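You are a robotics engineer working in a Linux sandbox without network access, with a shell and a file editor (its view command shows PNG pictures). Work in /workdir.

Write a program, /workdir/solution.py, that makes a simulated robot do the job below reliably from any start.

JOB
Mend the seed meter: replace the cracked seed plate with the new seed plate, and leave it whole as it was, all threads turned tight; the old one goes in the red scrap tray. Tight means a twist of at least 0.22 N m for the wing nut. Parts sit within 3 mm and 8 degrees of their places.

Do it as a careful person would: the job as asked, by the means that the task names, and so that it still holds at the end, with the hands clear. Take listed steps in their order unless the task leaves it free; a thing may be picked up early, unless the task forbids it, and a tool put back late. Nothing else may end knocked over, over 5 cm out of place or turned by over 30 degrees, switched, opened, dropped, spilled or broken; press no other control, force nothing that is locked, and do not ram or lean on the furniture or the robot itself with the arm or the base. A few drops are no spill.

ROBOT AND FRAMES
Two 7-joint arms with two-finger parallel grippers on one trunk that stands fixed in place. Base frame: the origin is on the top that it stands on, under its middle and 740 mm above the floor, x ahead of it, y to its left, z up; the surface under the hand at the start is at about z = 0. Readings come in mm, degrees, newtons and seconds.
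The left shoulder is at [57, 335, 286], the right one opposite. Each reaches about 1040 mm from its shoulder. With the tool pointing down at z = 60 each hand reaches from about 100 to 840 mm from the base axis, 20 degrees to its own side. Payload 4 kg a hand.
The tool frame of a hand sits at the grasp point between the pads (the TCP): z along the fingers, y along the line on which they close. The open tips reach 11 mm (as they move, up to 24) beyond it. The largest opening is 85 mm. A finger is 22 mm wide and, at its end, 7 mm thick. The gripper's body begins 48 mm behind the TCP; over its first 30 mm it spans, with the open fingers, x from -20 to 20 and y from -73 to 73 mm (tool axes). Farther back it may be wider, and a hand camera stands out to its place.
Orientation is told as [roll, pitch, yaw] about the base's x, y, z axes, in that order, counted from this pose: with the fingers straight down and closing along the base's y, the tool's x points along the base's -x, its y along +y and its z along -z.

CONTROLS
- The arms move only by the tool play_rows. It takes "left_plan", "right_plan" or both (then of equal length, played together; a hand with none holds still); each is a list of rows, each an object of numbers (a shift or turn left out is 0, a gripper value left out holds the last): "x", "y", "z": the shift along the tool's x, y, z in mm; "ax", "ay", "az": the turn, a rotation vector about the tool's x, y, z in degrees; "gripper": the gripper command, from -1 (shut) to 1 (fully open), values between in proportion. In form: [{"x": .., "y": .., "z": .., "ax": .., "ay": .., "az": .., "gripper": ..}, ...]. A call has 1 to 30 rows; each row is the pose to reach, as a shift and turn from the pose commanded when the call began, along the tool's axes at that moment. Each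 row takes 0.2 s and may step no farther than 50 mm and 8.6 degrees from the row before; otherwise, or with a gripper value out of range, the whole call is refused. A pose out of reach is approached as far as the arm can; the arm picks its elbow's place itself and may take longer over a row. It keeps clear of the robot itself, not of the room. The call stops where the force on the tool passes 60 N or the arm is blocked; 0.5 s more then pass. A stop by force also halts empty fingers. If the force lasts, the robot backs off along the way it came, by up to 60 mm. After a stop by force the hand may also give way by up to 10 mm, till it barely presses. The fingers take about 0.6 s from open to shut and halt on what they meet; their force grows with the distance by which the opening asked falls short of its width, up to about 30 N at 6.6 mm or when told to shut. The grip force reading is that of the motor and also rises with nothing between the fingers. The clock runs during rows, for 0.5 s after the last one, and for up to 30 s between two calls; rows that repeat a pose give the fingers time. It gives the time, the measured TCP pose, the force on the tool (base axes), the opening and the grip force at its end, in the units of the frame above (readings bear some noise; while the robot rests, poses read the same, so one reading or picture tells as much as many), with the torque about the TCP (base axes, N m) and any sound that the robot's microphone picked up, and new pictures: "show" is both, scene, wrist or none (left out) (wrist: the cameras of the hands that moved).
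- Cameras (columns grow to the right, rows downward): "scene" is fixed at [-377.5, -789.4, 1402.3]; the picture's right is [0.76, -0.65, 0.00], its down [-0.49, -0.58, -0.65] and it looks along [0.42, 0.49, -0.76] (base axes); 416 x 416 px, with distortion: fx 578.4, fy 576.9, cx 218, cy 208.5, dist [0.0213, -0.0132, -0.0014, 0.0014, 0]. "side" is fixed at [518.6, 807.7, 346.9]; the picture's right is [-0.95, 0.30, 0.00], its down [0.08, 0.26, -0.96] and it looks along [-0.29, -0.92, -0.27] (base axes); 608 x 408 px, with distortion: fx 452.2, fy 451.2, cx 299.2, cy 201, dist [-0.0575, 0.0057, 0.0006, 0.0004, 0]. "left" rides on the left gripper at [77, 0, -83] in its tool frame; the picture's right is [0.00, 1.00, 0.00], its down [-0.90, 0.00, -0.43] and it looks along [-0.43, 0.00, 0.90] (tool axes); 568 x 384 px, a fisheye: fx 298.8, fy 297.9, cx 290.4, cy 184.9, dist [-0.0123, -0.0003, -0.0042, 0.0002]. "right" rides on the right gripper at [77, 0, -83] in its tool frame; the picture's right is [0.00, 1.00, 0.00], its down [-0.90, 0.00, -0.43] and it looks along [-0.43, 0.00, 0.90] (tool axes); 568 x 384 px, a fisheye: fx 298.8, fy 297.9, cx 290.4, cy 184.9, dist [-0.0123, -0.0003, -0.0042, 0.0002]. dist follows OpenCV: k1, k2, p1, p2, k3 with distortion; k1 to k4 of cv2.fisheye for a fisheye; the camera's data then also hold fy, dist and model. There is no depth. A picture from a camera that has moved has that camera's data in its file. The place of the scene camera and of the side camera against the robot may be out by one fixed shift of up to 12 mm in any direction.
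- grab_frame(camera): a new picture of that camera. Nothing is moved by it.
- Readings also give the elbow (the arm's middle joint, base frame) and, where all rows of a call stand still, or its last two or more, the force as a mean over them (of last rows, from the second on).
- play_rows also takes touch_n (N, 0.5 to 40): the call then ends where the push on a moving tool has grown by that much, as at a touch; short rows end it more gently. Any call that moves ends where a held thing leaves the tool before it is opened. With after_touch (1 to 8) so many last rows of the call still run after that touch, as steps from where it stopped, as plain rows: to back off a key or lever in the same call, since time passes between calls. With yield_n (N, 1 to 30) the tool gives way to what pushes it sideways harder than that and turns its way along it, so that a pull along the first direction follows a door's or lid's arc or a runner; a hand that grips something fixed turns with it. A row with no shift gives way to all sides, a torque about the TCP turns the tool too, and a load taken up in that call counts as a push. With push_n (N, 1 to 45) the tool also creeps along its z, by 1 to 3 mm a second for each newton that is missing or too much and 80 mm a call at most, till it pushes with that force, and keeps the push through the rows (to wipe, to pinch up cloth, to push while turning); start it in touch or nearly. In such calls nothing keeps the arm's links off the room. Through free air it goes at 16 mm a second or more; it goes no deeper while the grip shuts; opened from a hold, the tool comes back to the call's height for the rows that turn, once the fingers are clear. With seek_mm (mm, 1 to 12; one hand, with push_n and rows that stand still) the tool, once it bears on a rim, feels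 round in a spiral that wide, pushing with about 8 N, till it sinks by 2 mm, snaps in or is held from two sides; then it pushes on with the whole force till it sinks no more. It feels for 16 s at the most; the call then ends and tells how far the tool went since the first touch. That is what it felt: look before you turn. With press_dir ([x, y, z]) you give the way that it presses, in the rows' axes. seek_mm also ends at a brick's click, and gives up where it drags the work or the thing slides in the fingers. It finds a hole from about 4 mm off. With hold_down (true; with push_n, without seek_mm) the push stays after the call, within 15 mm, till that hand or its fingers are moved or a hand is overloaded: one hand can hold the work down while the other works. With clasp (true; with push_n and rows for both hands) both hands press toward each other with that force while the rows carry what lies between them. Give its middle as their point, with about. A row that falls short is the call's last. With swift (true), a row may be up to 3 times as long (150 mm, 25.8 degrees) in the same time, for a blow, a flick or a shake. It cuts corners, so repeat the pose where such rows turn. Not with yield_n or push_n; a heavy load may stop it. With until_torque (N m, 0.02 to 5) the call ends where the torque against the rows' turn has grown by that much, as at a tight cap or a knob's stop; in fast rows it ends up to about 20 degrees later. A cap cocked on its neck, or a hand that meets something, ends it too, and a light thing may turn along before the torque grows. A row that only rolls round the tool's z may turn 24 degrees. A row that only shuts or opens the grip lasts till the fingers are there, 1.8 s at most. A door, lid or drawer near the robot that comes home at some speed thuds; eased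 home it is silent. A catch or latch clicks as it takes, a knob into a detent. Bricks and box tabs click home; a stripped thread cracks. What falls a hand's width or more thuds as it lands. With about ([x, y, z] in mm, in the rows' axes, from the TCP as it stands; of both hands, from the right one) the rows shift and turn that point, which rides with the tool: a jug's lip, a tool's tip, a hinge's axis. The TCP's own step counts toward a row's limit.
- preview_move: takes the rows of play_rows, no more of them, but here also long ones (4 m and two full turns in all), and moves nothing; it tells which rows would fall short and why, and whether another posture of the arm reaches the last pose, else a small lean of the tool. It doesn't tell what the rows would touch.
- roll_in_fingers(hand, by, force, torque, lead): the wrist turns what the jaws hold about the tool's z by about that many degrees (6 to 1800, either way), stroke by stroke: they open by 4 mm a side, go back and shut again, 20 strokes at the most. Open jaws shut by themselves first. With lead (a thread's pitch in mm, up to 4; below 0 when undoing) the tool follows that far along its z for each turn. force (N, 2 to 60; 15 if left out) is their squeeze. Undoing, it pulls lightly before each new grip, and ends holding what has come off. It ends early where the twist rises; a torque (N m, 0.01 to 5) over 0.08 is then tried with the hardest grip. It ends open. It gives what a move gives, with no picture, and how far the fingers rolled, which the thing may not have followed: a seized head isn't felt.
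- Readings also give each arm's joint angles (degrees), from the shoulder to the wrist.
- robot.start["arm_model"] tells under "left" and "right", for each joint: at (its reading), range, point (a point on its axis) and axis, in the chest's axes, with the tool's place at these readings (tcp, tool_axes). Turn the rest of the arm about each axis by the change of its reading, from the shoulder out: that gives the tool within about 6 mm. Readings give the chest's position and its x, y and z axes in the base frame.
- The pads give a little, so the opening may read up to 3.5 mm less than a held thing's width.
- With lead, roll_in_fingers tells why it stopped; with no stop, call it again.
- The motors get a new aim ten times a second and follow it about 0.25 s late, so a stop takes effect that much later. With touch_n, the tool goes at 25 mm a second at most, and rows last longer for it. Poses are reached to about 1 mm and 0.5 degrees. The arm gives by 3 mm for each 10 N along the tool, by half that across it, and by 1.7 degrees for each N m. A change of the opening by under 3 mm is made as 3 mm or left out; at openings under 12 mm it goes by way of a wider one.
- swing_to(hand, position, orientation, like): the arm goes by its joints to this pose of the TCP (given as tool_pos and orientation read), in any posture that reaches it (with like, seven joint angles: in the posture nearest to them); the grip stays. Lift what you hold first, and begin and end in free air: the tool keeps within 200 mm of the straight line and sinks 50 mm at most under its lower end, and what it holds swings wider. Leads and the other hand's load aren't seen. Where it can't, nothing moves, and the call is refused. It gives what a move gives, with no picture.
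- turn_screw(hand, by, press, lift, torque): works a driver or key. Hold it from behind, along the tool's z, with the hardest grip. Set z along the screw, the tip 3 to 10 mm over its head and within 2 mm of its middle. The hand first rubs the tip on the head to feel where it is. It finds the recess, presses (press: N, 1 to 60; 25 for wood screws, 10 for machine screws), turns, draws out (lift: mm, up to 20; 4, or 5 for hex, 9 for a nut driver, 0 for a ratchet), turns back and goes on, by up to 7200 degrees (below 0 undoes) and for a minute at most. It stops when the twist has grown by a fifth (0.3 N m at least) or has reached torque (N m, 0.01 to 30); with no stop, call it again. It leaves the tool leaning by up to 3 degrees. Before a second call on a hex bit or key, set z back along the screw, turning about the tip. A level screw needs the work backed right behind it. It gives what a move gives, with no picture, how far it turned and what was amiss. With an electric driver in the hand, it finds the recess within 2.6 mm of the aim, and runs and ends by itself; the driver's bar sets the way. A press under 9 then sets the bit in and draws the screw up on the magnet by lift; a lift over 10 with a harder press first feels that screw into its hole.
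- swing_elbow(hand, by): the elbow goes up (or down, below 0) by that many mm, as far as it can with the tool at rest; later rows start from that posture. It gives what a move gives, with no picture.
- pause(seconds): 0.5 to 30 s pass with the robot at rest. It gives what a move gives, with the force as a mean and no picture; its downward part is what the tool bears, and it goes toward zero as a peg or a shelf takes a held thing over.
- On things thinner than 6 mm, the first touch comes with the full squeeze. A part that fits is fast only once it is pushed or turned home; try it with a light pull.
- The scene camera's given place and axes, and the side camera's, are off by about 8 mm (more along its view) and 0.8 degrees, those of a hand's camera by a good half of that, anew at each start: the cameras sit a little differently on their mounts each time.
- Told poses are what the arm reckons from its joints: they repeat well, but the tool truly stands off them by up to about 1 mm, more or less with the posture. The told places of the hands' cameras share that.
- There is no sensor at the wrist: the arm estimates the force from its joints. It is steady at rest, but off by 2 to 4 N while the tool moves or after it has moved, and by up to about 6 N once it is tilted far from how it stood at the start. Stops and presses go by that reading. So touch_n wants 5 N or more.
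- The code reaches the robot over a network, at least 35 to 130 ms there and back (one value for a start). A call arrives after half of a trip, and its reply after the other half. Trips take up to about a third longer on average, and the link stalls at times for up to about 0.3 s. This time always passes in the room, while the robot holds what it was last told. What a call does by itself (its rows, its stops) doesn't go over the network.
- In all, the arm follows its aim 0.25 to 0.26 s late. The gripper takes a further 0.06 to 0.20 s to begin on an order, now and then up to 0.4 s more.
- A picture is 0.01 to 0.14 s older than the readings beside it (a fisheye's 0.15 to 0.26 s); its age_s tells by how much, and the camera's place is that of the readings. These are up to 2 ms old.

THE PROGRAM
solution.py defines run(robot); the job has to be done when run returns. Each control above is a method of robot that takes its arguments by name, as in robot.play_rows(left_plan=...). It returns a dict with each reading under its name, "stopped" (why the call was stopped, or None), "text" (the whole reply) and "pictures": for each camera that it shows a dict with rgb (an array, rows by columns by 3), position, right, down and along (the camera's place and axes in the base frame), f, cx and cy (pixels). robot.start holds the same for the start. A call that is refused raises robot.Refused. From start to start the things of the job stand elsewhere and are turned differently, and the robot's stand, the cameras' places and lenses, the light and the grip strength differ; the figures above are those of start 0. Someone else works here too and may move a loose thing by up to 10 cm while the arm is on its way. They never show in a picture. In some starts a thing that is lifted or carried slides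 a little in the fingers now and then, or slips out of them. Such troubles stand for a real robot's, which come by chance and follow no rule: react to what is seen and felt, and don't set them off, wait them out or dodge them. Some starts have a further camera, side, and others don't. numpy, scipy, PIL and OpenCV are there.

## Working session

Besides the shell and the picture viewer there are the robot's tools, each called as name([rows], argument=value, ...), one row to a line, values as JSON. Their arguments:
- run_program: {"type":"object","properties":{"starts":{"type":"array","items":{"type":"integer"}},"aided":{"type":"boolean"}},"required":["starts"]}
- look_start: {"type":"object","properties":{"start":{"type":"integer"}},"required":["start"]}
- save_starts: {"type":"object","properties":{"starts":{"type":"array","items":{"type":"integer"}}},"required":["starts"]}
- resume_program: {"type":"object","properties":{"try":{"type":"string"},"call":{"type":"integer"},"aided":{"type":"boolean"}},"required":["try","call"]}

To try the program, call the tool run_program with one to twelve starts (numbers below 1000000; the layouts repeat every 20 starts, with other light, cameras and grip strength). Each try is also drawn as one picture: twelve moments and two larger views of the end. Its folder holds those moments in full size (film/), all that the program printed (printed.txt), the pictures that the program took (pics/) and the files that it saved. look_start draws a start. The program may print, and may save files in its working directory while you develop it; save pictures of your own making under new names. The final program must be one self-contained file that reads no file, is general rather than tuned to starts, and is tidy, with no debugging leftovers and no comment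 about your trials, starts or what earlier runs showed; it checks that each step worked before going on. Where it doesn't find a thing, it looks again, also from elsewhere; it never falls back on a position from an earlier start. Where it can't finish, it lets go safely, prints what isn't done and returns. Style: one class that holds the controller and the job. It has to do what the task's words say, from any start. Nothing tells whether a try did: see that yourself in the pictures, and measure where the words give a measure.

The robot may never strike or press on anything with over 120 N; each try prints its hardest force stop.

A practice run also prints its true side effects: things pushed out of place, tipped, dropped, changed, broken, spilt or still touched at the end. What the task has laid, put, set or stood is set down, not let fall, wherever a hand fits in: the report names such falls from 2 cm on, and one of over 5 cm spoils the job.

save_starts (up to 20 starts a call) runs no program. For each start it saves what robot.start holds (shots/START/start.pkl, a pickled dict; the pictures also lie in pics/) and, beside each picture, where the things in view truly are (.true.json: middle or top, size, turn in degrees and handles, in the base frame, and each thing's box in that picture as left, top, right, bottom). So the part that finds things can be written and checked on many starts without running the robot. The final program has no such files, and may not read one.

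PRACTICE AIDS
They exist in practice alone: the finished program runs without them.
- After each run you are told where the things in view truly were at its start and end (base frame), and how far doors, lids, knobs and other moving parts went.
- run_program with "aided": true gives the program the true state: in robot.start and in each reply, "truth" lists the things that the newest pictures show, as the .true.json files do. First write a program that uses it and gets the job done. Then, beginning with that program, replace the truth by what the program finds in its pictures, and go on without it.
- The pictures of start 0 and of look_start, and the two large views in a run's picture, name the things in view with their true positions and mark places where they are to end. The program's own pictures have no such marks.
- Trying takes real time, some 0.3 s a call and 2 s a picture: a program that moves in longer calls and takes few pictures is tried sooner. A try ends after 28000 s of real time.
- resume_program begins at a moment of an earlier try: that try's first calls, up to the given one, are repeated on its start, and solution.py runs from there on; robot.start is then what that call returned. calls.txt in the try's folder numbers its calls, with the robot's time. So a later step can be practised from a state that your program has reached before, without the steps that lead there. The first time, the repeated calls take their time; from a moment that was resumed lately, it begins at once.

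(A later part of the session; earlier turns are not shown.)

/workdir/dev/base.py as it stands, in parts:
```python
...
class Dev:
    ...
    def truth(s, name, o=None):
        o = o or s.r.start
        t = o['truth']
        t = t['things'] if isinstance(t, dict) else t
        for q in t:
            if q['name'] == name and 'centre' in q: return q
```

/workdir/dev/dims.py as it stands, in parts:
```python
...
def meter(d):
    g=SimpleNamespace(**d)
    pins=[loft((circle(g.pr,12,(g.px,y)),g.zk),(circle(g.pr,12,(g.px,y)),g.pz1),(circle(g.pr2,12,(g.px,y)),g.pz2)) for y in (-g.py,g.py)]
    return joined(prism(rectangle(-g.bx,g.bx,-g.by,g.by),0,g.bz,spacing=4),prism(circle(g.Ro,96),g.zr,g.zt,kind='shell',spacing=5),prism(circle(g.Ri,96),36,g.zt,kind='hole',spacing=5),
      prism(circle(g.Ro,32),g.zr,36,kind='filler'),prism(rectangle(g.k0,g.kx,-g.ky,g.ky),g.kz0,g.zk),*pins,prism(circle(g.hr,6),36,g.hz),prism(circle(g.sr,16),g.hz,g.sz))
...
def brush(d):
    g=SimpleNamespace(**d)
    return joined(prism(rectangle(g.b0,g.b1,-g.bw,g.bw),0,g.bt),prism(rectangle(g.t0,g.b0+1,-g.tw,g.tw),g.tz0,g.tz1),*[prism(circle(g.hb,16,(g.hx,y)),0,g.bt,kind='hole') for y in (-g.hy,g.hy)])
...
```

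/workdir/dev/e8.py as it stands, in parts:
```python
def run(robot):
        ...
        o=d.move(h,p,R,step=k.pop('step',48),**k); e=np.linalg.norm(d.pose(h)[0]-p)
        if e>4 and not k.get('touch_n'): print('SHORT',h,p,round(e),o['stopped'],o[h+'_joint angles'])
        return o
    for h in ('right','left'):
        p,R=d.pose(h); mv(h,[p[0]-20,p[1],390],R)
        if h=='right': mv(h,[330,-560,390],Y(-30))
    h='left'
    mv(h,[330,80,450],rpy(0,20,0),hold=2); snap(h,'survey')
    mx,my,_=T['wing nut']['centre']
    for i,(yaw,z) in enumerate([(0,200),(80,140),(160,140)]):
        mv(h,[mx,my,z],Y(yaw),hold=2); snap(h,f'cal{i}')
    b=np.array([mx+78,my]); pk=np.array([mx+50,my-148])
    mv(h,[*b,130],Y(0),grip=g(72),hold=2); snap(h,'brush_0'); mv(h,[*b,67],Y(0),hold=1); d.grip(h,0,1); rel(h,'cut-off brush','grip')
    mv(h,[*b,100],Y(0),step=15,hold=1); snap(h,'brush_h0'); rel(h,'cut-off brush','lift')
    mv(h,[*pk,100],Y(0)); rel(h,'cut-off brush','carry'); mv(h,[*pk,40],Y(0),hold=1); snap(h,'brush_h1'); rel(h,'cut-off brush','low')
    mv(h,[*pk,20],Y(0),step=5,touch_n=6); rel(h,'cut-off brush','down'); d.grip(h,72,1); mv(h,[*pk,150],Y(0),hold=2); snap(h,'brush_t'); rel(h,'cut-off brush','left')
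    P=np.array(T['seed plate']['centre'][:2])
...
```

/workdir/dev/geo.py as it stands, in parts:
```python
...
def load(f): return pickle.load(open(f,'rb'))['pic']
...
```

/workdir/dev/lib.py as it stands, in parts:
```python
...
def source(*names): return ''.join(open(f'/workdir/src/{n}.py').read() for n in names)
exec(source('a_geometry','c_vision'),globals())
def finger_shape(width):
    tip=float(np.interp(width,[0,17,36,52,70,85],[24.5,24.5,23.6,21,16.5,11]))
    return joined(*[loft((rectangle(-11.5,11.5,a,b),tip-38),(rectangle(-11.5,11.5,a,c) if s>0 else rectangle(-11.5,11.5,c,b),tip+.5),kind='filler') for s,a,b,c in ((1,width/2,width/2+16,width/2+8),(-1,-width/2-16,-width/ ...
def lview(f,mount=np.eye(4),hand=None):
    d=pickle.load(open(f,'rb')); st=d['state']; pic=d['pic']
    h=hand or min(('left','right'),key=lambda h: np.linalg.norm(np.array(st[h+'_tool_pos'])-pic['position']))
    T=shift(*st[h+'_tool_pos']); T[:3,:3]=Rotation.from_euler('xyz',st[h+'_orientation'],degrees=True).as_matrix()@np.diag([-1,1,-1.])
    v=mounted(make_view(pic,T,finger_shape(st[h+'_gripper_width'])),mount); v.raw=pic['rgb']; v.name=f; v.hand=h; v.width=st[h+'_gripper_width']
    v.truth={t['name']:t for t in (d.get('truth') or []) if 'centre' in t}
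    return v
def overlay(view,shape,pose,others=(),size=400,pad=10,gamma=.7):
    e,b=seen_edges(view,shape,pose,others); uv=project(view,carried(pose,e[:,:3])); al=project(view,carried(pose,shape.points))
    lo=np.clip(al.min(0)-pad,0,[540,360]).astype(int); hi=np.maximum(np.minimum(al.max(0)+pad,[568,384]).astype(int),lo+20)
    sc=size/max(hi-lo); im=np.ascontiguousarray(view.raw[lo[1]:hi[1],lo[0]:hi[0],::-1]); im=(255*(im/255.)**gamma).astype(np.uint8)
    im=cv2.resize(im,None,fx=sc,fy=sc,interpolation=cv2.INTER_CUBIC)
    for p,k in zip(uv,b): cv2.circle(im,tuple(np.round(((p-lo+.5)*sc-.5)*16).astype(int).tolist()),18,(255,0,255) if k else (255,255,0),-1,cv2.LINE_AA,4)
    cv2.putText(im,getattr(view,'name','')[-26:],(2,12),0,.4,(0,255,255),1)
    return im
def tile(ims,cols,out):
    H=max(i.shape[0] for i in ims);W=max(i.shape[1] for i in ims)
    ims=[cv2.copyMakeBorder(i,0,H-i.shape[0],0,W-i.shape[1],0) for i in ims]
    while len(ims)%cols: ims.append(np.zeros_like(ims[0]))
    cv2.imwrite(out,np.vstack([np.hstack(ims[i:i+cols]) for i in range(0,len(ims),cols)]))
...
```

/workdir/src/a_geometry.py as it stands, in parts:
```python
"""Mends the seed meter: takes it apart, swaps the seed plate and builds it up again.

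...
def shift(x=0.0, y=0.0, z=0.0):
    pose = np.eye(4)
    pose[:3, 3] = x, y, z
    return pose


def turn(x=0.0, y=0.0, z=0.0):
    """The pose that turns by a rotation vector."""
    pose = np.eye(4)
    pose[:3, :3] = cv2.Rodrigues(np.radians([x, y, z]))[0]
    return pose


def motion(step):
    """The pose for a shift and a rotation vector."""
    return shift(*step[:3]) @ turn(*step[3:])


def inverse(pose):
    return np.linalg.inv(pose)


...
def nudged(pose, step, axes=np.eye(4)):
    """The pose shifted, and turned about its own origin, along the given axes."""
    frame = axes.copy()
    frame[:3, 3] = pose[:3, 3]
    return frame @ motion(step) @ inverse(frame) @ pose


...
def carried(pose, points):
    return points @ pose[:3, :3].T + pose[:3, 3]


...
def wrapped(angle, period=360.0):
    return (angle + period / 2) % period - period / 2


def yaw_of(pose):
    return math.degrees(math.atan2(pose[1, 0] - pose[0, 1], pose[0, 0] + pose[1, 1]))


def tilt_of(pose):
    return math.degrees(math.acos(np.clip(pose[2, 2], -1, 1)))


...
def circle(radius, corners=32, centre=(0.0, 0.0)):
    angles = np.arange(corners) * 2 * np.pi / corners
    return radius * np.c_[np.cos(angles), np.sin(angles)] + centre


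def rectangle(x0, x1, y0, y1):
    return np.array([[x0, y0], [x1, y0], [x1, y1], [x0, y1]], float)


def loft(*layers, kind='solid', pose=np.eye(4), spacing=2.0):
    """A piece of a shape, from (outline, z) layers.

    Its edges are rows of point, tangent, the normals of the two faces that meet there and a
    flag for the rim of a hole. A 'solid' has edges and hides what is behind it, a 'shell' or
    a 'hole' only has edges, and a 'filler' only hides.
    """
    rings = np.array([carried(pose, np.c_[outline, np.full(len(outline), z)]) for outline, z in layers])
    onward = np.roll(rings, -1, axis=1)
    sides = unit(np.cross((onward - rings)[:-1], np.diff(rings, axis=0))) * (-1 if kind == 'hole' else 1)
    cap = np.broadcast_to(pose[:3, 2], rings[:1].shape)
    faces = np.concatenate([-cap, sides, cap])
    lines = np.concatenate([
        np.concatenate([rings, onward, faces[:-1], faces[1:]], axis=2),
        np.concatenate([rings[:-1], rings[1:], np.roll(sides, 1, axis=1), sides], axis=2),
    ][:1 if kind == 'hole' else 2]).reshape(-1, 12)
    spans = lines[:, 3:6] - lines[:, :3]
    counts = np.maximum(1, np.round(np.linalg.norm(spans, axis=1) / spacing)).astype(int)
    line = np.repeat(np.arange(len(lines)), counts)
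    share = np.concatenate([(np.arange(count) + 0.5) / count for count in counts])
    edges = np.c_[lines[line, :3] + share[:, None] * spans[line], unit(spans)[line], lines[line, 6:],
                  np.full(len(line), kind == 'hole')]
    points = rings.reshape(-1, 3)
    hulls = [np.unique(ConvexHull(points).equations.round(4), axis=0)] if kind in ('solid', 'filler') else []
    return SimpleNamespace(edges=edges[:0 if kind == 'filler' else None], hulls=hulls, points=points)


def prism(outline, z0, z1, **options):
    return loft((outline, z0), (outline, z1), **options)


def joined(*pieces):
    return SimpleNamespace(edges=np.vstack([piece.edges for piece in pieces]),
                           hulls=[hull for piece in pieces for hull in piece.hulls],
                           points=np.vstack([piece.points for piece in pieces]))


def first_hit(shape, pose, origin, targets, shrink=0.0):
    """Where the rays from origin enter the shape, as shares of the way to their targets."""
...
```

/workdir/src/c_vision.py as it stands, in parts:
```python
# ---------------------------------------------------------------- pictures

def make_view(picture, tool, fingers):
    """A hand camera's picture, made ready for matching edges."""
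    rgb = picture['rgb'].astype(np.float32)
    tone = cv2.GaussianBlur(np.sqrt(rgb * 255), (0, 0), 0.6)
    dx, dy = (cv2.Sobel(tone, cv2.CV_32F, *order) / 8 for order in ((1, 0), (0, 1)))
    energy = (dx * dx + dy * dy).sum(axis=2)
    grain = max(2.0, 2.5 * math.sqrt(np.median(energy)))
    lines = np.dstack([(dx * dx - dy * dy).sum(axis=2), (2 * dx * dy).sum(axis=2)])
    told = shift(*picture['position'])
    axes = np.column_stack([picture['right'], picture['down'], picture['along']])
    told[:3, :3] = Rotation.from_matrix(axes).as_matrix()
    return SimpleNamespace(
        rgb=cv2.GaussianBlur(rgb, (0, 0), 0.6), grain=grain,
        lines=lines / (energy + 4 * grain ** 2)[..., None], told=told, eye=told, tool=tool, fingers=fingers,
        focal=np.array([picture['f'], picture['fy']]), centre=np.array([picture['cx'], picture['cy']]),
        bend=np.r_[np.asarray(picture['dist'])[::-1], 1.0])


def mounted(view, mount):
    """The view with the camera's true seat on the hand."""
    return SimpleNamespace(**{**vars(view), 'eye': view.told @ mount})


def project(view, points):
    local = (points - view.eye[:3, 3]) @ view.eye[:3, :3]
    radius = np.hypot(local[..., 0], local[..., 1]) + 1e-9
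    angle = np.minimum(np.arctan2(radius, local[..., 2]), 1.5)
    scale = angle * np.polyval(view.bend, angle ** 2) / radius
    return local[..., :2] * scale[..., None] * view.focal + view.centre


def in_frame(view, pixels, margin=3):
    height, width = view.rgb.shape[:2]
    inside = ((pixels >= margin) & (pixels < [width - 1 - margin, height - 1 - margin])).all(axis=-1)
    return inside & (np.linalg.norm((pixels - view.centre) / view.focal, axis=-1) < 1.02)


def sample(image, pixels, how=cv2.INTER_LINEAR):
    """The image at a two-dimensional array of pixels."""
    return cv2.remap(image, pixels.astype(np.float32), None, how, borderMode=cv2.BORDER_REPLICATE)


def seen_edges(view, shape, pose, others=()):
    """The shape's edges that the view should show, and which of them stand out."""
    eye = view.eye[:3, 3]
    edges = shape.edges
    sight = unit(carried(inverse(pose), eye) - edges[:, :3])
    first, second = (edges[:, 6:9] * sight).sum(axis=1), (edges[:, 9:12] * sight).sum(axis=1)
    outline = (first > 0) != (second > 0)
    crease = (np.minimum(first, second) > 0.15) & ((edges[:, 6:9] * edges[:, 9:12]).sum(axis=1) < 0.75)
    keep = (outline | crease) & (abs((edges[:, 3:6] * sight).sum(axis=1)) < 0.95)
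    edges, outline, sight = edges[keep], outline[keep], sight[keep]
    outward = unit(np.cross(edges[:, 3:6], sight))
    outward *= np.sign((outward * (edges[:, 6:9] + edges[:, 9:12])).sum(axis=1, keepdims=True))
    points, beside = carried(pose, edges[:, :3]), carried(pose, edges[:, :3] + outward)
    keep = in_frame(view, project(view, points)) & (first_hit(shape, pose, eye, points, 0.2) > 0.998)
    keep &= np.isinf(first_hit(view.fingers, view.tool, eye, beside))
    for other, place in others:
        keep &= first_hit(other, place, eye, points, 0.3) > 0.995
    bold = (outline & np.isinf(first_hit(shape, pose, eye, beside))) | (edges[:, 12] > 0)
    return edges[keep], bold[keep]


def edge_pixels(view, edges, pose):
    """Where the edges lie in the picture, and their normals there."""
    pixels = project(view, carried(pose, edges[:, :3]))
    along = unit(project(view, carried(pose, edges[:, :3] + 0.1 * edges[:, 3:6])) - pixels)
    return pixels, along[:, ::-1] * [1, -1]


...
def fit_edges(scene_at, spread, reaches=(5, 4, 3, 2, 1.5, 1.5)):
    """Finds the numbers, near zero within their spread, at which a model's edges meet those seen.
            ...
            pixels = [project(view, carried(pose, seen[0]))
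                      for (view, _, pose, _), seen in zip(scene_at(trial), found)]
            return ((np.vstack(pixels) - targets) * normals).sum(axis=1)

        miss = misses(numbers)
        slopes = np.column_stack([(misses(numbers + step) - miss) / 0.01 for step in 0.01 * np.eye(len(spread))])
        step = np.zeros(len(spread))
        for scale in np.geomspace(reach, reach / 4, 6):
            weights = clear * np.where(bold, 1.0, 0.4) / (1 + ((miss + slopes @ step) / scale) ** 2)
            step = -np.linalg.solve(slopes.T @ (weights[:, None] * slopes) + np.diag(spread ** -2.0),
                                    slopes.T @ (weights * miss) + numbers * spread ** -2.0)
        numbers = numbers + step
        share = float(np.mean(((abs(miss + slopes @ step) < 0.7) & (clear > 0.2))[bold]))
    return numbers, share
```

```bash
cd /workdir; python3 - <<'E'
s=open('src/a_geometry.py').read()
s=s.replace('''    Its edges are rows of point, tangent, the normals of the two faces that meet there and a
    flag for the rim of a hole. A 'solid' has edges and hides what is behind it, a 'shell' or
    a 'hole' only has edges, and a 'filler' only hides.''','''    A 'solid' is convex, has edges and hides what is behind it. A 'shell' or a 'hole' only has
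    edges, and a 'filler' only hides. An edge is a row of point, tangent, the normals of the two
    faces that meet there, and two flags for shell and hole.''')
s=s.replace("""                  np.full(len(line), kind == 'hole')]""","""                  np.tile([kind == 'shell', kind == 'hole'], (len(line), 1))]""")
s=s.replace("""    points = rings.reshape(-1, 3)
    hulls = [np.unique(ConvexHull(points).equations.round(4), axis=0)] if kind in ('solid', 'filler') else []
    return SimpleNamespace(edges=edges[:0 if kind == 'filler' else None], hulls=hulls, points=points)
""","""    hulls = []
    if kind in ('solid', 'filler'):
        hulls = [np.unique(ConvexHull(rings.reshape(-1, 3)).equations.round(4), axis=0)]
    return SimpleNamespace(edges=edges[:0 if kind == 'filler' else None], hulls=hulls, points=edges[:, :3])
""")
open('src/a_geometry.py','w').write(s)
E
cat > src/b_things.py <<'E'
# ---------------------------------------------------------------- the things of the job

def meter_shape():
    """The bare meter about its axis, with x toward the pins of the brush."""
    return joined(
        prism(rectangle(-100, 100, -94.8, 94.8), 0, 7.5, spacing=5),
        prism(circle(69.9, 96), 27.8, 41.8, kind='shell', spacing=5),
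        prism(circle(62.4, 96), 36, 41.8, kind='hole', spacing=5),
        prism(circle(69.9, 24), 27.8, 36, kind='filler', spacing=20),
        prism(rectangle(64.4, 89.2, -27.7, 27.7), 28, 43.9, spacing=4),
        prism(circle(10.4, 6), 36, 54, kind='filler', spacing=20),
        prism(circle(4, 8), 54, 92, kind='filler', spacing=20),
        *[prism(circle(2.9, 8, (77, y)), 44, 56, kind='filler', spacing=20) for y in (-16, 16)])


def tray_shape():
    wall = rectangle(84, 90, -90, 90)
    return joined(
        prism(rectangle(-90, 90, -90, 90), 0, 25, kind='shell', spacing=6),
        prism(rectangle(-90, 90, -90, 90), 0, 4, kind='filler', spacing=50),
        *[prism(wall, 0, 25, kind='filler', pose=turn(z=yaw), spacing=50) for yaw in range(0, 360, 90)])


def plate_shape():
    """A seed plate: a disc with twelve notches and a boss with a six-sided bore."""
    arc, rim = np.radians(np.linspace(-70, -290, 8)), np.radians(np.linspace(4.6, 25.4, 7)[1:-1])
    tooth = np.vstack([np.c_[58 + 5.1 * np.cos(arc), 5.1 * np.sin(arc)], 60 * np.c_[np.cos(rim), np.sin(rim)]])
    outline = np.vstack([tooth @ turn(z=yaw)[:2, :2].T for yaw in range(0, 360, 30)])
    return joined(
        prism(outline, 0, 5, kind='shell', spacing=5),
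        prism(circle(60), 0, 5, kind='filler', spacing=20),
        prism(circle(18.8), 5, 22, spacing=3),
        prism(circle(11.2, 6), 0, 22, kind='hole', spacing=1.5))


def brush_shape():
    """The cut-off brush about the middle between its two holes, with its tongue toward -x."""
    return joined(
        prism(rectangle(-10.85, 10.85, -25.8, 25.8), 0.4, 15.9),
        prism(rectangle(-35.5, -10.5, -19.6, 19.6), 6.9, 15.3),
        *[prism(circle(3.5, 16, (0, y)), 0.4, 15.9, kind='hole') for y in (-16, 16)])


def cone_shape():
    return joined(
        loft((circle(25.85, 48), 0), (circle(25.85, 48), 12), (circle(4.4, 48), 20), spacing=3),
        prism(circle(4.4, 24), 0, 20, kind='hole'))


def nut_shape():
    """The wing nut, with its wings along x."""
    wing = np.array([[7, 1.7], [19.7, 6.4], [21.9, 17.8], [20.6, 20.8], [12.4, 21.8], [7, 11]])
    return joined(
        loft((circle(9.35), 0), (circle(8.1), 13)),
        prism(circle(4.1, 24), 0, 13, kind='hole'),
        *[prism(wing, -1.9, 1.9, pose=turn(z=yaw) @ turn(x=90), spacing=1.5) for yaw in (0, 180)])


def tip_length(opening):
    """How far the finger tips reach beyond the TCP."""
    return float(np.interp(opening, [17, 36, 52, 70, 85], [24.5, 23.6, 21, 16.5, 11]))


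def hand_shape(opening):
    """The fingers, their links and the palm, in the tool frame."""
    tip, inner = tip_length(opening), opening / 2
    layers = [(rectangle(-19, 19, 8, 48 + opening / 4), -75),
              (rectangle(-14, 14, inner + 5, inner + 27), tip - 50),
              (rectangle(-11.3, 11.3, inner, inner + 13), tip - 37),
              (rectangle(-11.3, 11.3, inner, inner + 7.5), tip + 0.3)]
    return joined(prism(rectangle(-38, 38, -45, 45), -140, -72, kind='filler', spacing=20),
                  *[loft(*layers[i:i + 2], kind='filler', pose=turn(z=yaw), spacing=6)
                    for i in range(3) for yaw in (0, 180)])


def thing(shape, colour, patch, symmetry, **handling):
    """Describes a thing.

    patch: inner radius, outer radius and middle of what it shows of its colour from above.
    symmetry: the turn about its z after which it looks the same, 0 if it is round.
    seat: its pose on the meter. entries: the heights at which its holes meet stud, shaft or pins.
    grips: the tool's yaws on it. floor: the lowest that the finger tips may go on it.
    width: the opening while it is held. room: the opening that passes it.
    """
    return SimpleNamespace(shape=shape, colour=colour, patch=patch, symmetry=symmetry, **handling)


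CAMERA_BODY = prism(rectangle(55, 108, -48, 48), -125, -68, kind='filler', spacing=20)
PLATE = dict(shape=plate_shape(), patch=(22, 56, (0, 0, 5)), symmetry=60, seat=shift(z=36), entries=(92, 54),
             grips=range(0, 360, 60), floor=7.3, width=33.6, room=60)
THINGS = {
    'meter': thing(meter_shape(), 'yellow', (61, 71, (0, 0, 40)), 360),
    'tray': thing(tray_shape(), 'red', (62, 95, (0, 0, 12)), 90),
    'old plate': thing(colour='pale', **PLATE),
    'new plate': thing(colour='green', **PLATE),
    'brush': thing(brush_shape(), 'dark', (0, 22, (-11, 0, 12)), 360, seat=shift(77, 0, 44), entries=(56,),
                   grips=(0, 180), floor=2.5, width=52, room=72),
    'cone': thing(cone_shape(), 'pale', (6, 24, (0, 0, 13)), 0, seat=shift(z=58), entries=(92,),
                  grips=range(0, 360, 30), floor=2, width=52, room=72),
    'nut': thing(nut_shape(), 'yellow', (0, 12, (0, 0, 10)), 180, seat=shift(z=78), entries=(92,),
                 grips=(22.5, 157.5, 202.5, 337.5), floor=3.5, width=17, room=54),
}


E
python3 - <<'E'
s=open('/workdir/src/c_vision.py').read()
a=s.index('def make_view'); b=s.index('def mounted')
s=s[:a]+'''def colour_masks(rgb):
    """Sorts the pixels by colour, with the blue bench as the reference for white and brightness."""
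    hue, strength, value = cv2.split(cv2.cvtColor(rgb, cv2.COLOR_RGB2HSV))
    bench = (abs(hue - 212) < 22) & (strength > 0.17) & (value > 60)
    if bench.sum() > 2000:
        rgb = (rgb * BENCH_COLOUR / np.median(rgb[bench], axis=0)).astype(np.float32)
        hue, strength, value = cv2.split(cv2.cvtColor(rgb, cv2.COLOR_RGB2HSV))
    masks = {
        'bench': (abs(hue - 212) < 25) & (strength > 0.2) & (value > 70),
        'green': (abs(hue - 132) < 38) & (strength > 0.25) & (value > 35),
        'red': (abs(wrapped(hue - 3)) < 17) & (strength > 0.35) & (value > 50),
        'yellow': (abs(hue - 48) < 26) & (strength > 0.3) & (value > 45),
        'pale': (strength < 0.24) & (value > 120),
        'dark': (strength < 0.35) & (value < 88),
    }
    return {name: mask.astype(np.float32) for name, mask in masks.items()}


def make_view(picture, tool, opening):
    """A hand camera's picture, made ready for matching colours and edges."""
    rgb = cv2.GaussianBlur(picture['rgb'].astype(np.float32), (0, 0), 0.6)
    tone = np.sqrt(rgb * 255)
    dx, dy = (cv2.Sobel(tone, cv2.CV_32F, *order) / 8 for order in ((1, 0), (0, 1)))
    energy = (dx * dx + dy * dy).sum(axis=2)
    grain = max(2.0, 2.5 * math.sqrt(np.median(energy)))
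    lines = np.dstack([(dx * dx - dy * dy).sum(axis=2), (2 * dx * dy).sum(axis=2)])
    told = shift(*picture['position'])
    axes = np.column_stack([picture['right'], picture['down'], picture['along']])
    told[:3, :3] = Rotation.from_matrix(axes).as_matrix()
    return SimpleNamespace(
        rgb=rgb, masks=colour_masks(cv2.GaussianBlur(rgb, (0, 0), 0.8)), grain=grain,
        lines=lines / (energy + 4 * grain ** 2)[..., None], told=told, eye=told,
        tool=tool, fingers=hand_shape(opening), bend=np.r_[np.asarray(picture['dist'])[::-1], 1.0],
        focal=np.array([picture['f'], picture['fy']]), centre=np.array([picture['cx'], picture['cy']]))


'''+s[b:]
s=s.replace('''# ---------------------------------------------------------------- pictures
''','''# ---------------------------------------------------------------- pictures

BENCH_COLOUR = np.array([100.0, 124.0, 150.0])
BENCH_CELL = 4.0
BENCH_GRID = np.stack(np.meshgrid(np.arange(-160, 660, BENCH_CELL), np.arange(-700, 700, BENCH_CELL), [0.0],
                                  indexing='ij'), axis=-1)[:, :, 0]

''')
s=s.replace('''    """The shape's edges that the view should show, and which of them stand out."""''','''    """The shape's edges that the view should show: point, tangent and outward, and which are bold."""''')
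s=s.replace('''    bold = (outline & np.isinf(first_hit(shape, pose, eye, beside))) | (edges[:, 12] > 0)
    return edges[keep], bold[keep]''','''    free = np.isinf(first_hit(shape, pose, eye, beside)) | (edges[:, 12] > 0)
    bold = (outline & free) | (edges[:, 13] > 0)
    return np.c_[edges[:, :6], outward][keep], bold[keep]''')
s=s.replace("weights = clear * np.where(bold, 1.0, 0.4) /","weights = clear * np.where(bold, 0.25, 0.1) /")
s+='''def colour_share(view, item, edges, pose, offsets=np.zeros((1, 3))):
    """How much of the inside of these edges has the thing's colour, for each offset of the pose."""
    inside = carried(pose, edges[:, :3] - 1.5 * edges[:, 6:9])
    return sample(view.masks[item.colour], project(view, inside + offsets[:, None])).mean(axis=1)


def rough_poses(view, item, poses, offsets, step, others=(), count=3):
    """The few best matches among the poses, each tried at all the offsets, which lie step apart."""
    distance = np.linalg.norm(poses[0][:3, 3] - view.eye[:3, 3])
    lines = cv2.GaussianBlur(view.lines, (0, 0), max(0.7, 0.4 * step * view.focal[0] / distance))
    matches = []
    for pose in poses:
        edges, bold = seen_edges(view, item.shape, pose, others)
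        edges = edges[bold][::bold.sum() // 150 + 1]
        if len(edges) < 15:
            continue
        across, down = edge_pixels(view, edges, pose)[1].T
        seen = sample(lines, project(view, carried(pose, edges[:, :3]) + offsets[:, None]))
        scores = (seen * np.c_[across ** 2 - down ** 2, 2 * across * down]).sum(axis=2).mean(axis=1)
        scores += 0.3 * colour_share(view, item, edges, pose, offsets)
        matches.append((scores.max(), shift(*offsets[scores.argmax()]) @ pose))
    return [pose for _, pose in sorted(matches, key=lambda match: -match[0])[:count]]


def fine_pose(view, item, pose, spread, others=(), axes=np.eye(4), reaches=(4, 3, 2, 1.5, 1.5)):
    """Fits the thing's pose, which may change by about spread along the axes. Gives a merit and the pose."""
    step, share = fit_edges(lambda step: [(view, item.shape, nudged(pose, step, axes), others)], spread, reaches)
    pose = nudged(pose, step, axes)
    edges, bold = seen_edges(view, item.shape, pose, others)
    if bold.sum() < 15:
        return 0.0, pose
    return share * min(1.0, 0.2 + 1.6 * colour_share(view, item, edges[bold], pose)[0]), pose


def best_of(matches):
    return max(matches, key=lambda match: match[0], default=(0.0, None))


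def offset_grid(reach, step, first=(1, 0, 0), second=(0, 1, 0)):
    steps = np.arange(-reach, reach + step / 2, step)
    return (steps[:, None, None] * first + steps[None, :, None] * second).reshape(-1, 3)


def resting_pose(view, item, guess, reach, others=()):
    """Looks for a thing that rests within reach of the guess, turned any way about the vertical."""
    middle = shift(*carried(guess, np.array(item.patch[2], float)))
    round_one = item.symmetry == 0 and tilt_of(guess) < 20
    period = item.symmetry if tilt_of(guess) < 20 else 360
    yaws = [0] if round_one else np.arange(0, period, 4 if item.patch[1] > 50 else 10)
    poses = [middle @ turn(z=yaw) @ inverse(middle) @ guess for yaw in yaws]
    step = max(2.0, reach / 8)
    return best_of(fine_pose(view, item, pose, RESTING, others)
                   for pose in rough_poses(view, item, poses, offset_grid(reach, step), step, others))


def bench_map(view, colour, height=0.0):
    """Where the bench's cells, raised by height, show this colour, and which of them are in sight."""
    points = BENCH_GRID + [0, 0, height]
    pixels = project(view, points)
    coarse = points[::3, ::3]
    hidden = np.isfinite(first_hit(view.fingers, view.tool, view.eye[:3, 3], coarse.reshape(-1, 3), -1.5))
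    hidden = cv2.resize(hidden.reshape(coarse.shape[:2]).astype(np.float32), points.shape[1::-1])
    in_sight = in_frame(view, pixels) & (hidden == 0)
    return sample(view.masks[colour], pixels) * in_sight, in_sight


def patches(view, item, floor=0.0, count=3):
    """The few places that best show a patch of the thing's colour and size, as upright poses."""
    inner, outer, middle = item.patch
    reach = int((outer + 24) / BENCH_CELL)
    radius = BENCH_CELL * np.hypot(*np.mgrid[-reach:reach + 1, -reach:reach + 1])
    inside, around = (radius >= inner) & (radius <= outer), (radius > outer + 12) & (radius <= outer + 24)
    scores = cv2.filter2D(bench_map(view, item.colour, floor + middle[2])[0], -1,
                          inside / inside.sum() - around / around.sum())
    found = []
    for _ in range(count):
        cell = np.unravel_index(scores.argmax(), scores.shape)
        if scores[cell] < 0.25:
            break
        found.append(shift(*(BENCH_GRID[cell] + [-middle[0], 0, floor])))
        scores[np.linalg.norm(BENCH_GRID - BENCH_GRID[cell], axis=2) < outer + 12] = 0
    return found


'''
s=s.replace("BENCH_CELL = 4.0\n","BENCH_CELL = 4.0\n").replace('''indexing='ij'), axis=-1)[:, :, 0]
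''','''indexing='ij'), axis=-1)[:, :, 0]
RESTING = (5, 5, 0.3, 0.3, 0.3, 8)
''')
open('/workdir/src/c_vision.py','w').write(s)
s=open('/workdir/dev/lib.py').read()
a=s.index('def finger_shape'); b=s.index('def lview')
s=s[:a]+s[b:]
s=s.replace("source('a_geometry','c_vision')","source('a_geometry','b_things','c_vision')").replace("finger_shape(st[h+'_gripper_width'])","st[h+'_gripper_width']")
open('/workdir/dev/lib.py','w').write(s)
E
cat > dev/t1.py <<'E'
import sys; sys.path.insert(0,'dev')
from lib import *
ims=[]
for n in (1,2,3,4,8,11,15):
    d=f'runs/009_start{n}/'; v=lview(d+'survey.pkl'); R={}
    for name,tn in (('meter','wing nut'),('tray','red scrap tray'),('new plate','seed plate')):
        t0=time.time(); it=THINGS[name]; c=[resting_pose(v,it,g,12) for g in patches(v,it)]; m,p=best_of(c); R[name]=p
        t=v.truth[tn]; print(n,name,[round(x[0],2) for x in c],p[:3,3]-np.r_[t['centre'][:2],0],round(yaw_of(p),1),t['yaw'],round(time.time()-t0,2))
        if n in (1,15): ims.append(overlay(v,it.shape,p))
    V=[lview(d+f'cal{i}.pkl') for i in range(3)]; it=THINGS['meter']; t0=time.time()
    M=fine_pose(V[0],it,R['meter'],RESTING,reaches=(10,7,5,3))[1]
    stack=lambda M:[(THINGS[k].shape,M@THINGS[k].seat) for k in ('brush','nut','cone','old plate')]
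    x,share=fit_edges(lambda x:[(mounted(w,motion(x[:6])),it.shape,shift(x[6],x[7])@M@turn(z=x[8]),stack(M)) for w in V],(4,4,4,.5,.5,.5,10,10,3),(14,10,7,5,3,2,1.5,1.5))
    M=shift(x[6],x[7])@M@turn(z=x[8]); print('  cal',x[:6],round(share,2),M[:3,3]-np.r_[v.truth['wing nut']['centre'][:2],0],round(yaw_of(M),2),round(time.time()-t0,2))
    if n in (1,15): ims.append(overlay(mounted(V[1],motion(x[:6])),it.shape,M,stack(M)))
    pickle.dump((x[:6],M),open(d+'lcal.pk','wb'))
tile(ims,4,'v/a.png')
E
python3 dev/t1.py
```

```text
Traceback (most recent call last):
  File "/workdir/dev/t1.py", line 5, in <module>
    d=f'runs/009_start{n}/'; v=lview(d+'survey.pkl'); R={}
                               ~~~~~^^^^^^^^^^^^^^^^
  File "/workdir/dev/lib.py", line 6, in lview
    h=hand or min(('left','right'),key=lambda h: np.linalg.norm(np.array(st[h+'_tool_pos'])-pic['position']))
              ~~~^^^^^^^^^^^^^^^^^^^^^^^^^^^^^^^^^^^^^^^^^^^^^^^^^^^^^^^^^^^^^^^^^^^^^^^^^^^^^^^^^^^^^^^^^^^^
  File "/workdir/dev/lib.py", line 6, in <lambda>
    h=hand or min(('left','right'),key=lambda h: np.linalg.norm(np.array(st[h+'_tool_pos'])-pic['position']))
                                                                         ~~^^^^^^^^^^^^^^^
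KeyError: 'left_tool_pos'
```

View /workdir/v/a.png

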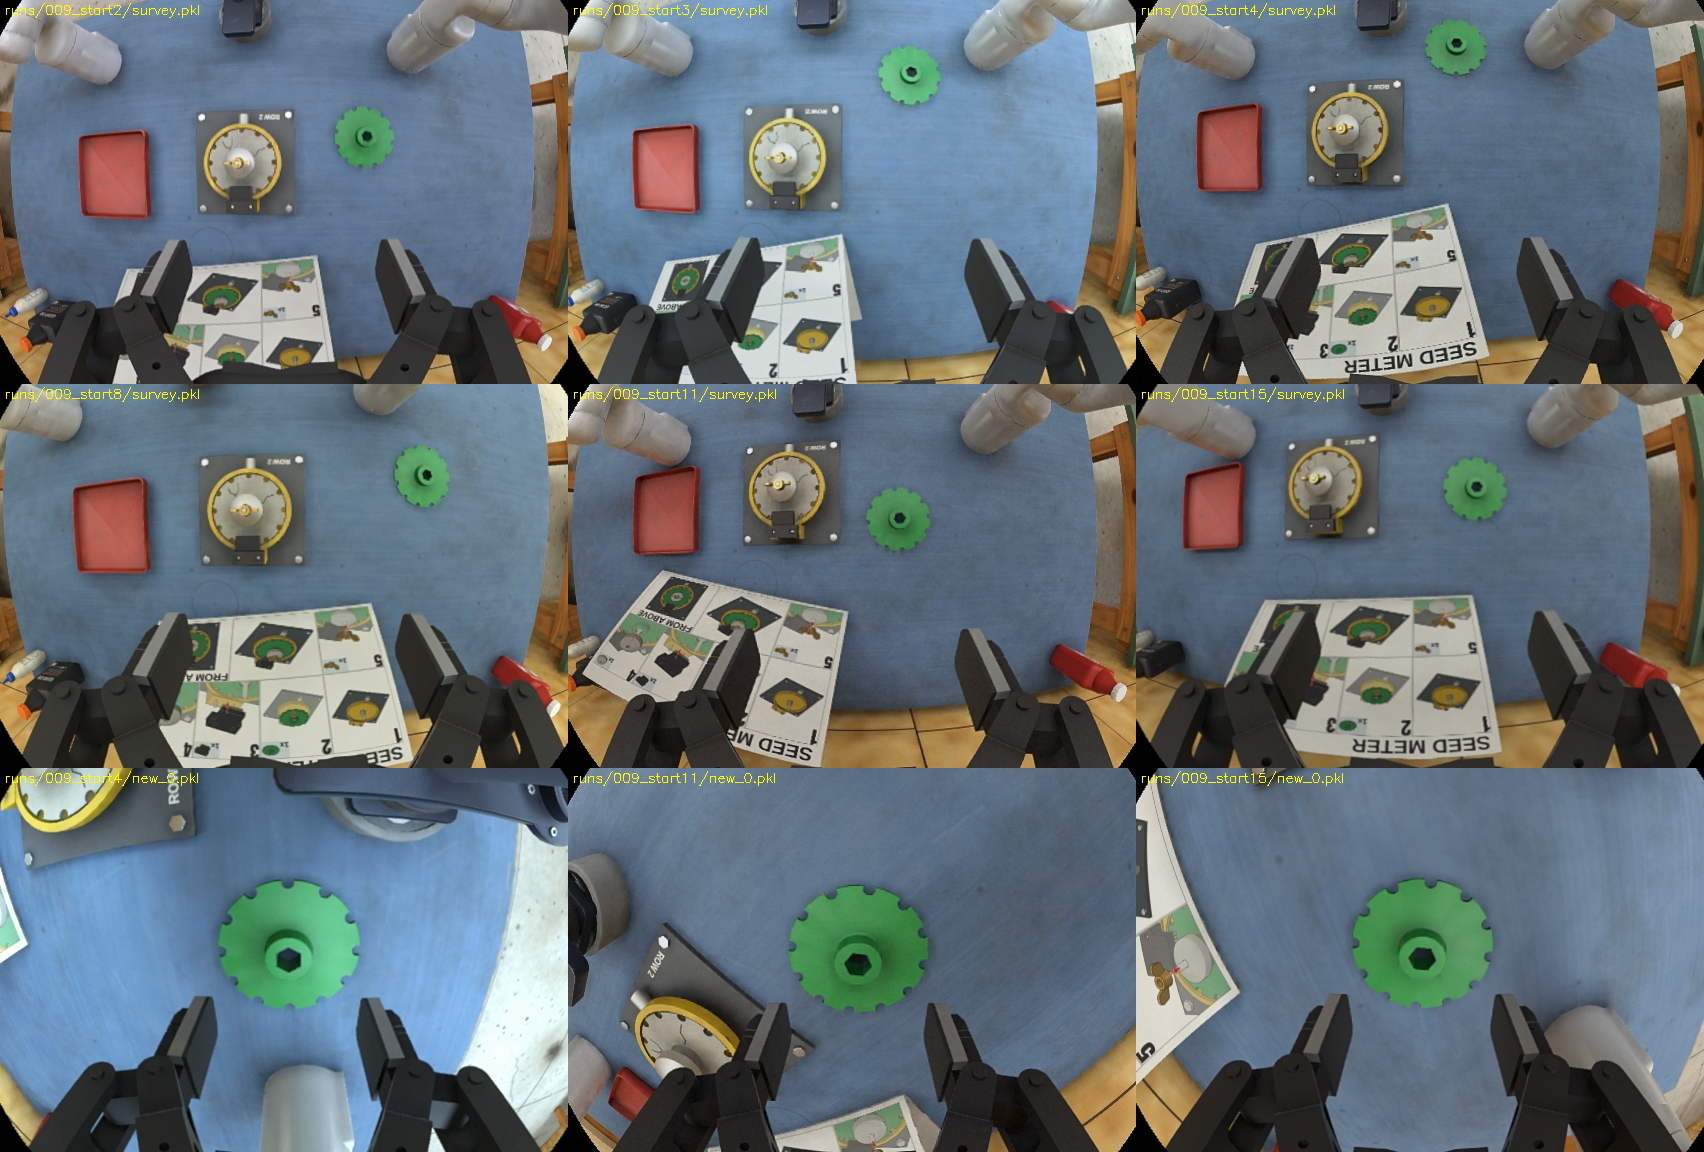

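```bash
cd /workdir; python3 - <<'E'
import pickle
d=pickle.load(open('runs/009_start1/survey.pkl','rb')); print(d['state'].keys(), d['state']['text'][:300])
s=open('dev/lib.py').read()
a=s.index('def lview'); b=s.index('def overlay')
s=s[:a]+'''_s=pickle.load(open('/workdir/shots/0/start.pkl','rb'))
def _tool(st,h):
    T=shift(*st[h+'_tool_pos']); T[:3,:3]=Rotation.from_euler('xyz',st[h+'_orientation'],degrees=True).as_matrix()@np.diag([-1,1,-1.]); return T
CAM=inverse(_tool(_s,'left'))@make_view(_s['pictures']['left'],np.eye(4),85).told
def lview(f,mount=np.eye(4),width=None):
    d=pickle.load(open(f,'rb')); st=d['state']; pic=d['pic']
    if 'tool' in d: T=d['tool']; width=d['width']; mount=d['mount']
    elif 'left_tool_pos' in st:
        h=min(('left','right'),key=lambda h: np.linalg.norm(np.array(st[h+'_tool_pos'])-pic['position'])); T=_tool(st,h); width=st[h+'_gripper_width']
    else: T=None; width=width or 85
    v=mounted(make_view(pic,T,width),mount); v.raw=pic['rgb']; v.name=f; v.width=width
    if T is None: v.tool=v.told@inverse(CAM)
    v.truth={t['name']:t for t in (d.get('truth') or []) if 'centre' in t}; v.data=d
    return v
'''+s[b:]
open('dev/lib.py','w').write(s)
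E
python3 dev/t1.py
```

```text
dict_keys(['stopped', 'text', 'taken', 'truth']) taken
1 meter [0.89, 0.24, 0.27] [-0.55  0.1   0.01] -0.2 -90.0 1.58Traceback (most recent call last):
  File "/workdir/dev/t1.py", line 8, in <module>
    t=v.truth[tn]; print(n,name,[round(x[0],2) for x in c],p[:3,3]-np.r_[t['centre'][:2],0],round(yaw_of(p),1),t['yaw'],round(time.time()-t0,2))
      ~~~~~~~^^^^
KeyError: 'red scrap tray'
```

```bash
cd /workdir; sed -i "s/t=v.truth\[tn\];/t=v.truth.get(tn) or dict(centre=np.array(v.truth['wing nut']['centre'])+[20,-290,0],yaw=0);/" dev/t1.py; python3 dev/t1.py
```

```text
1 meter [0.89, 0.24, 0.27] [-0.55  0.1   0.01] -0.2 -90.0 1.64
1 tray [np.float32(0.36)] [ 1.65 -2.39 -0.01] -0.0 0 0.13
1 new plate [0.95] [ 0.84 -0.48 -0.01] 47.2 -43.0 0.1
  cal [-1.63 -1.   -2.24 -0.22  0.07  0.07] 0.88 [ 0.1  -0.5  -0.58] -0.27 0.15
2 meter [0.76, 0.28, np.float32(0.18)] [ 5.98 -6.85 -0.06] 0.2 -90.0 1.52
2 tray [np.float32(0.37)] [10.51 -7.63 -0.  ] 0.1 0 0.13
2 new plate [0.76] [  4.9  -11.31  -0.02] 20.5 110.0 0.1
  cal [ 2.52 -3.77 -9.6  -0.01  0.52  0.18] 0.81 [-0.27 -0.53 -0.57] 0.04 0.15
3 meter [0.77, 0.27, np.float32(0.21)] [-3.16  4.18  0.05] 179.4 -90.0 1.57
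3 tray [np.float32(0.4)] [-3.16  0.96 -0.02] 0.1 -90.0 0.14
3 new plate [0.94] [-2.81  6.66 -0.01] 13.5 -16.0 0.1
  cal [-2.25 -0.15  1.6  -0.09 -0.27 -0.09] 0.8 [-0.69  0.75  0.7 ] 179.49 0.15
4 meter [0.84, 0.25, np.float32(0.16)] [-1.14 -6.81  0.02] 0.0 -90.0 1.54
4 tray [0.51] [ 1.32 -9.48 -0.03] 91.0 -90.0 0.13
4 new plate [0.85, np.float32(0.1)] [-1.78 -7.42 -0.01] 29.3 119.0 0.19
  cal [ 2.33 -1.04 -0.08 -0.21  0.53  0.2 ] 0.85 [0.62 0.06 0.14] -0.09 0.15
8 meter [0.72, 0.33, 0.37] [-8.06 -2.73  0.09] -0.6 -90.0 1.5
8 tray [0.7] [-7.89 -6.67 -0.03] -0.3 0 0.13
8 new plate [0.94] [-6.54 -1.29  0.  ] 17.9 -12.0 0.1
  cal [-1.75  2.6   2.87 -0.53  0.15  0.11] 0.91 [-0.42 -0.26  0.4 ] -0.53 0.15
11 meter [0.83, 0.24, np.float32(0.2)] [ 3.45  2.62 -0.01] 0.1 -90.0 1.57
11 tray [np.float32(0.49), 0.56, np.float32(0.25)] [439.46 963.96  -0.  ] 65.1 0 0.35
11 new plate [0.97, np.float32(0.19)] [ 1.52  2.65 -0.01] 37.3 -173.0 0.2
  cal [ 0.78 -3.15 -1.32 -0.   -0.21 -0.13] 0.84 [-0.56  0.11  0.02] 0.12 0.15
15 meter [0.65, 0.23, np.float32(0.2)] [-8.75 -5.58  0.05] -1.0 -90.0 1.59
15 tray [0.7, 0.64] [-4.84 -9.44 -0.02] 90.5 -90.0 0.22
15 new plate [0.97, np.float32(0.08)] [-10.74  -1.72   0.  ] 38.1 8.0 0.19
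  cal [ 1.41  3.7   4.98 -0.43  0.01  0.  ] 0.84 [-0.66  0.63  0.68] 0.22 0.15
```

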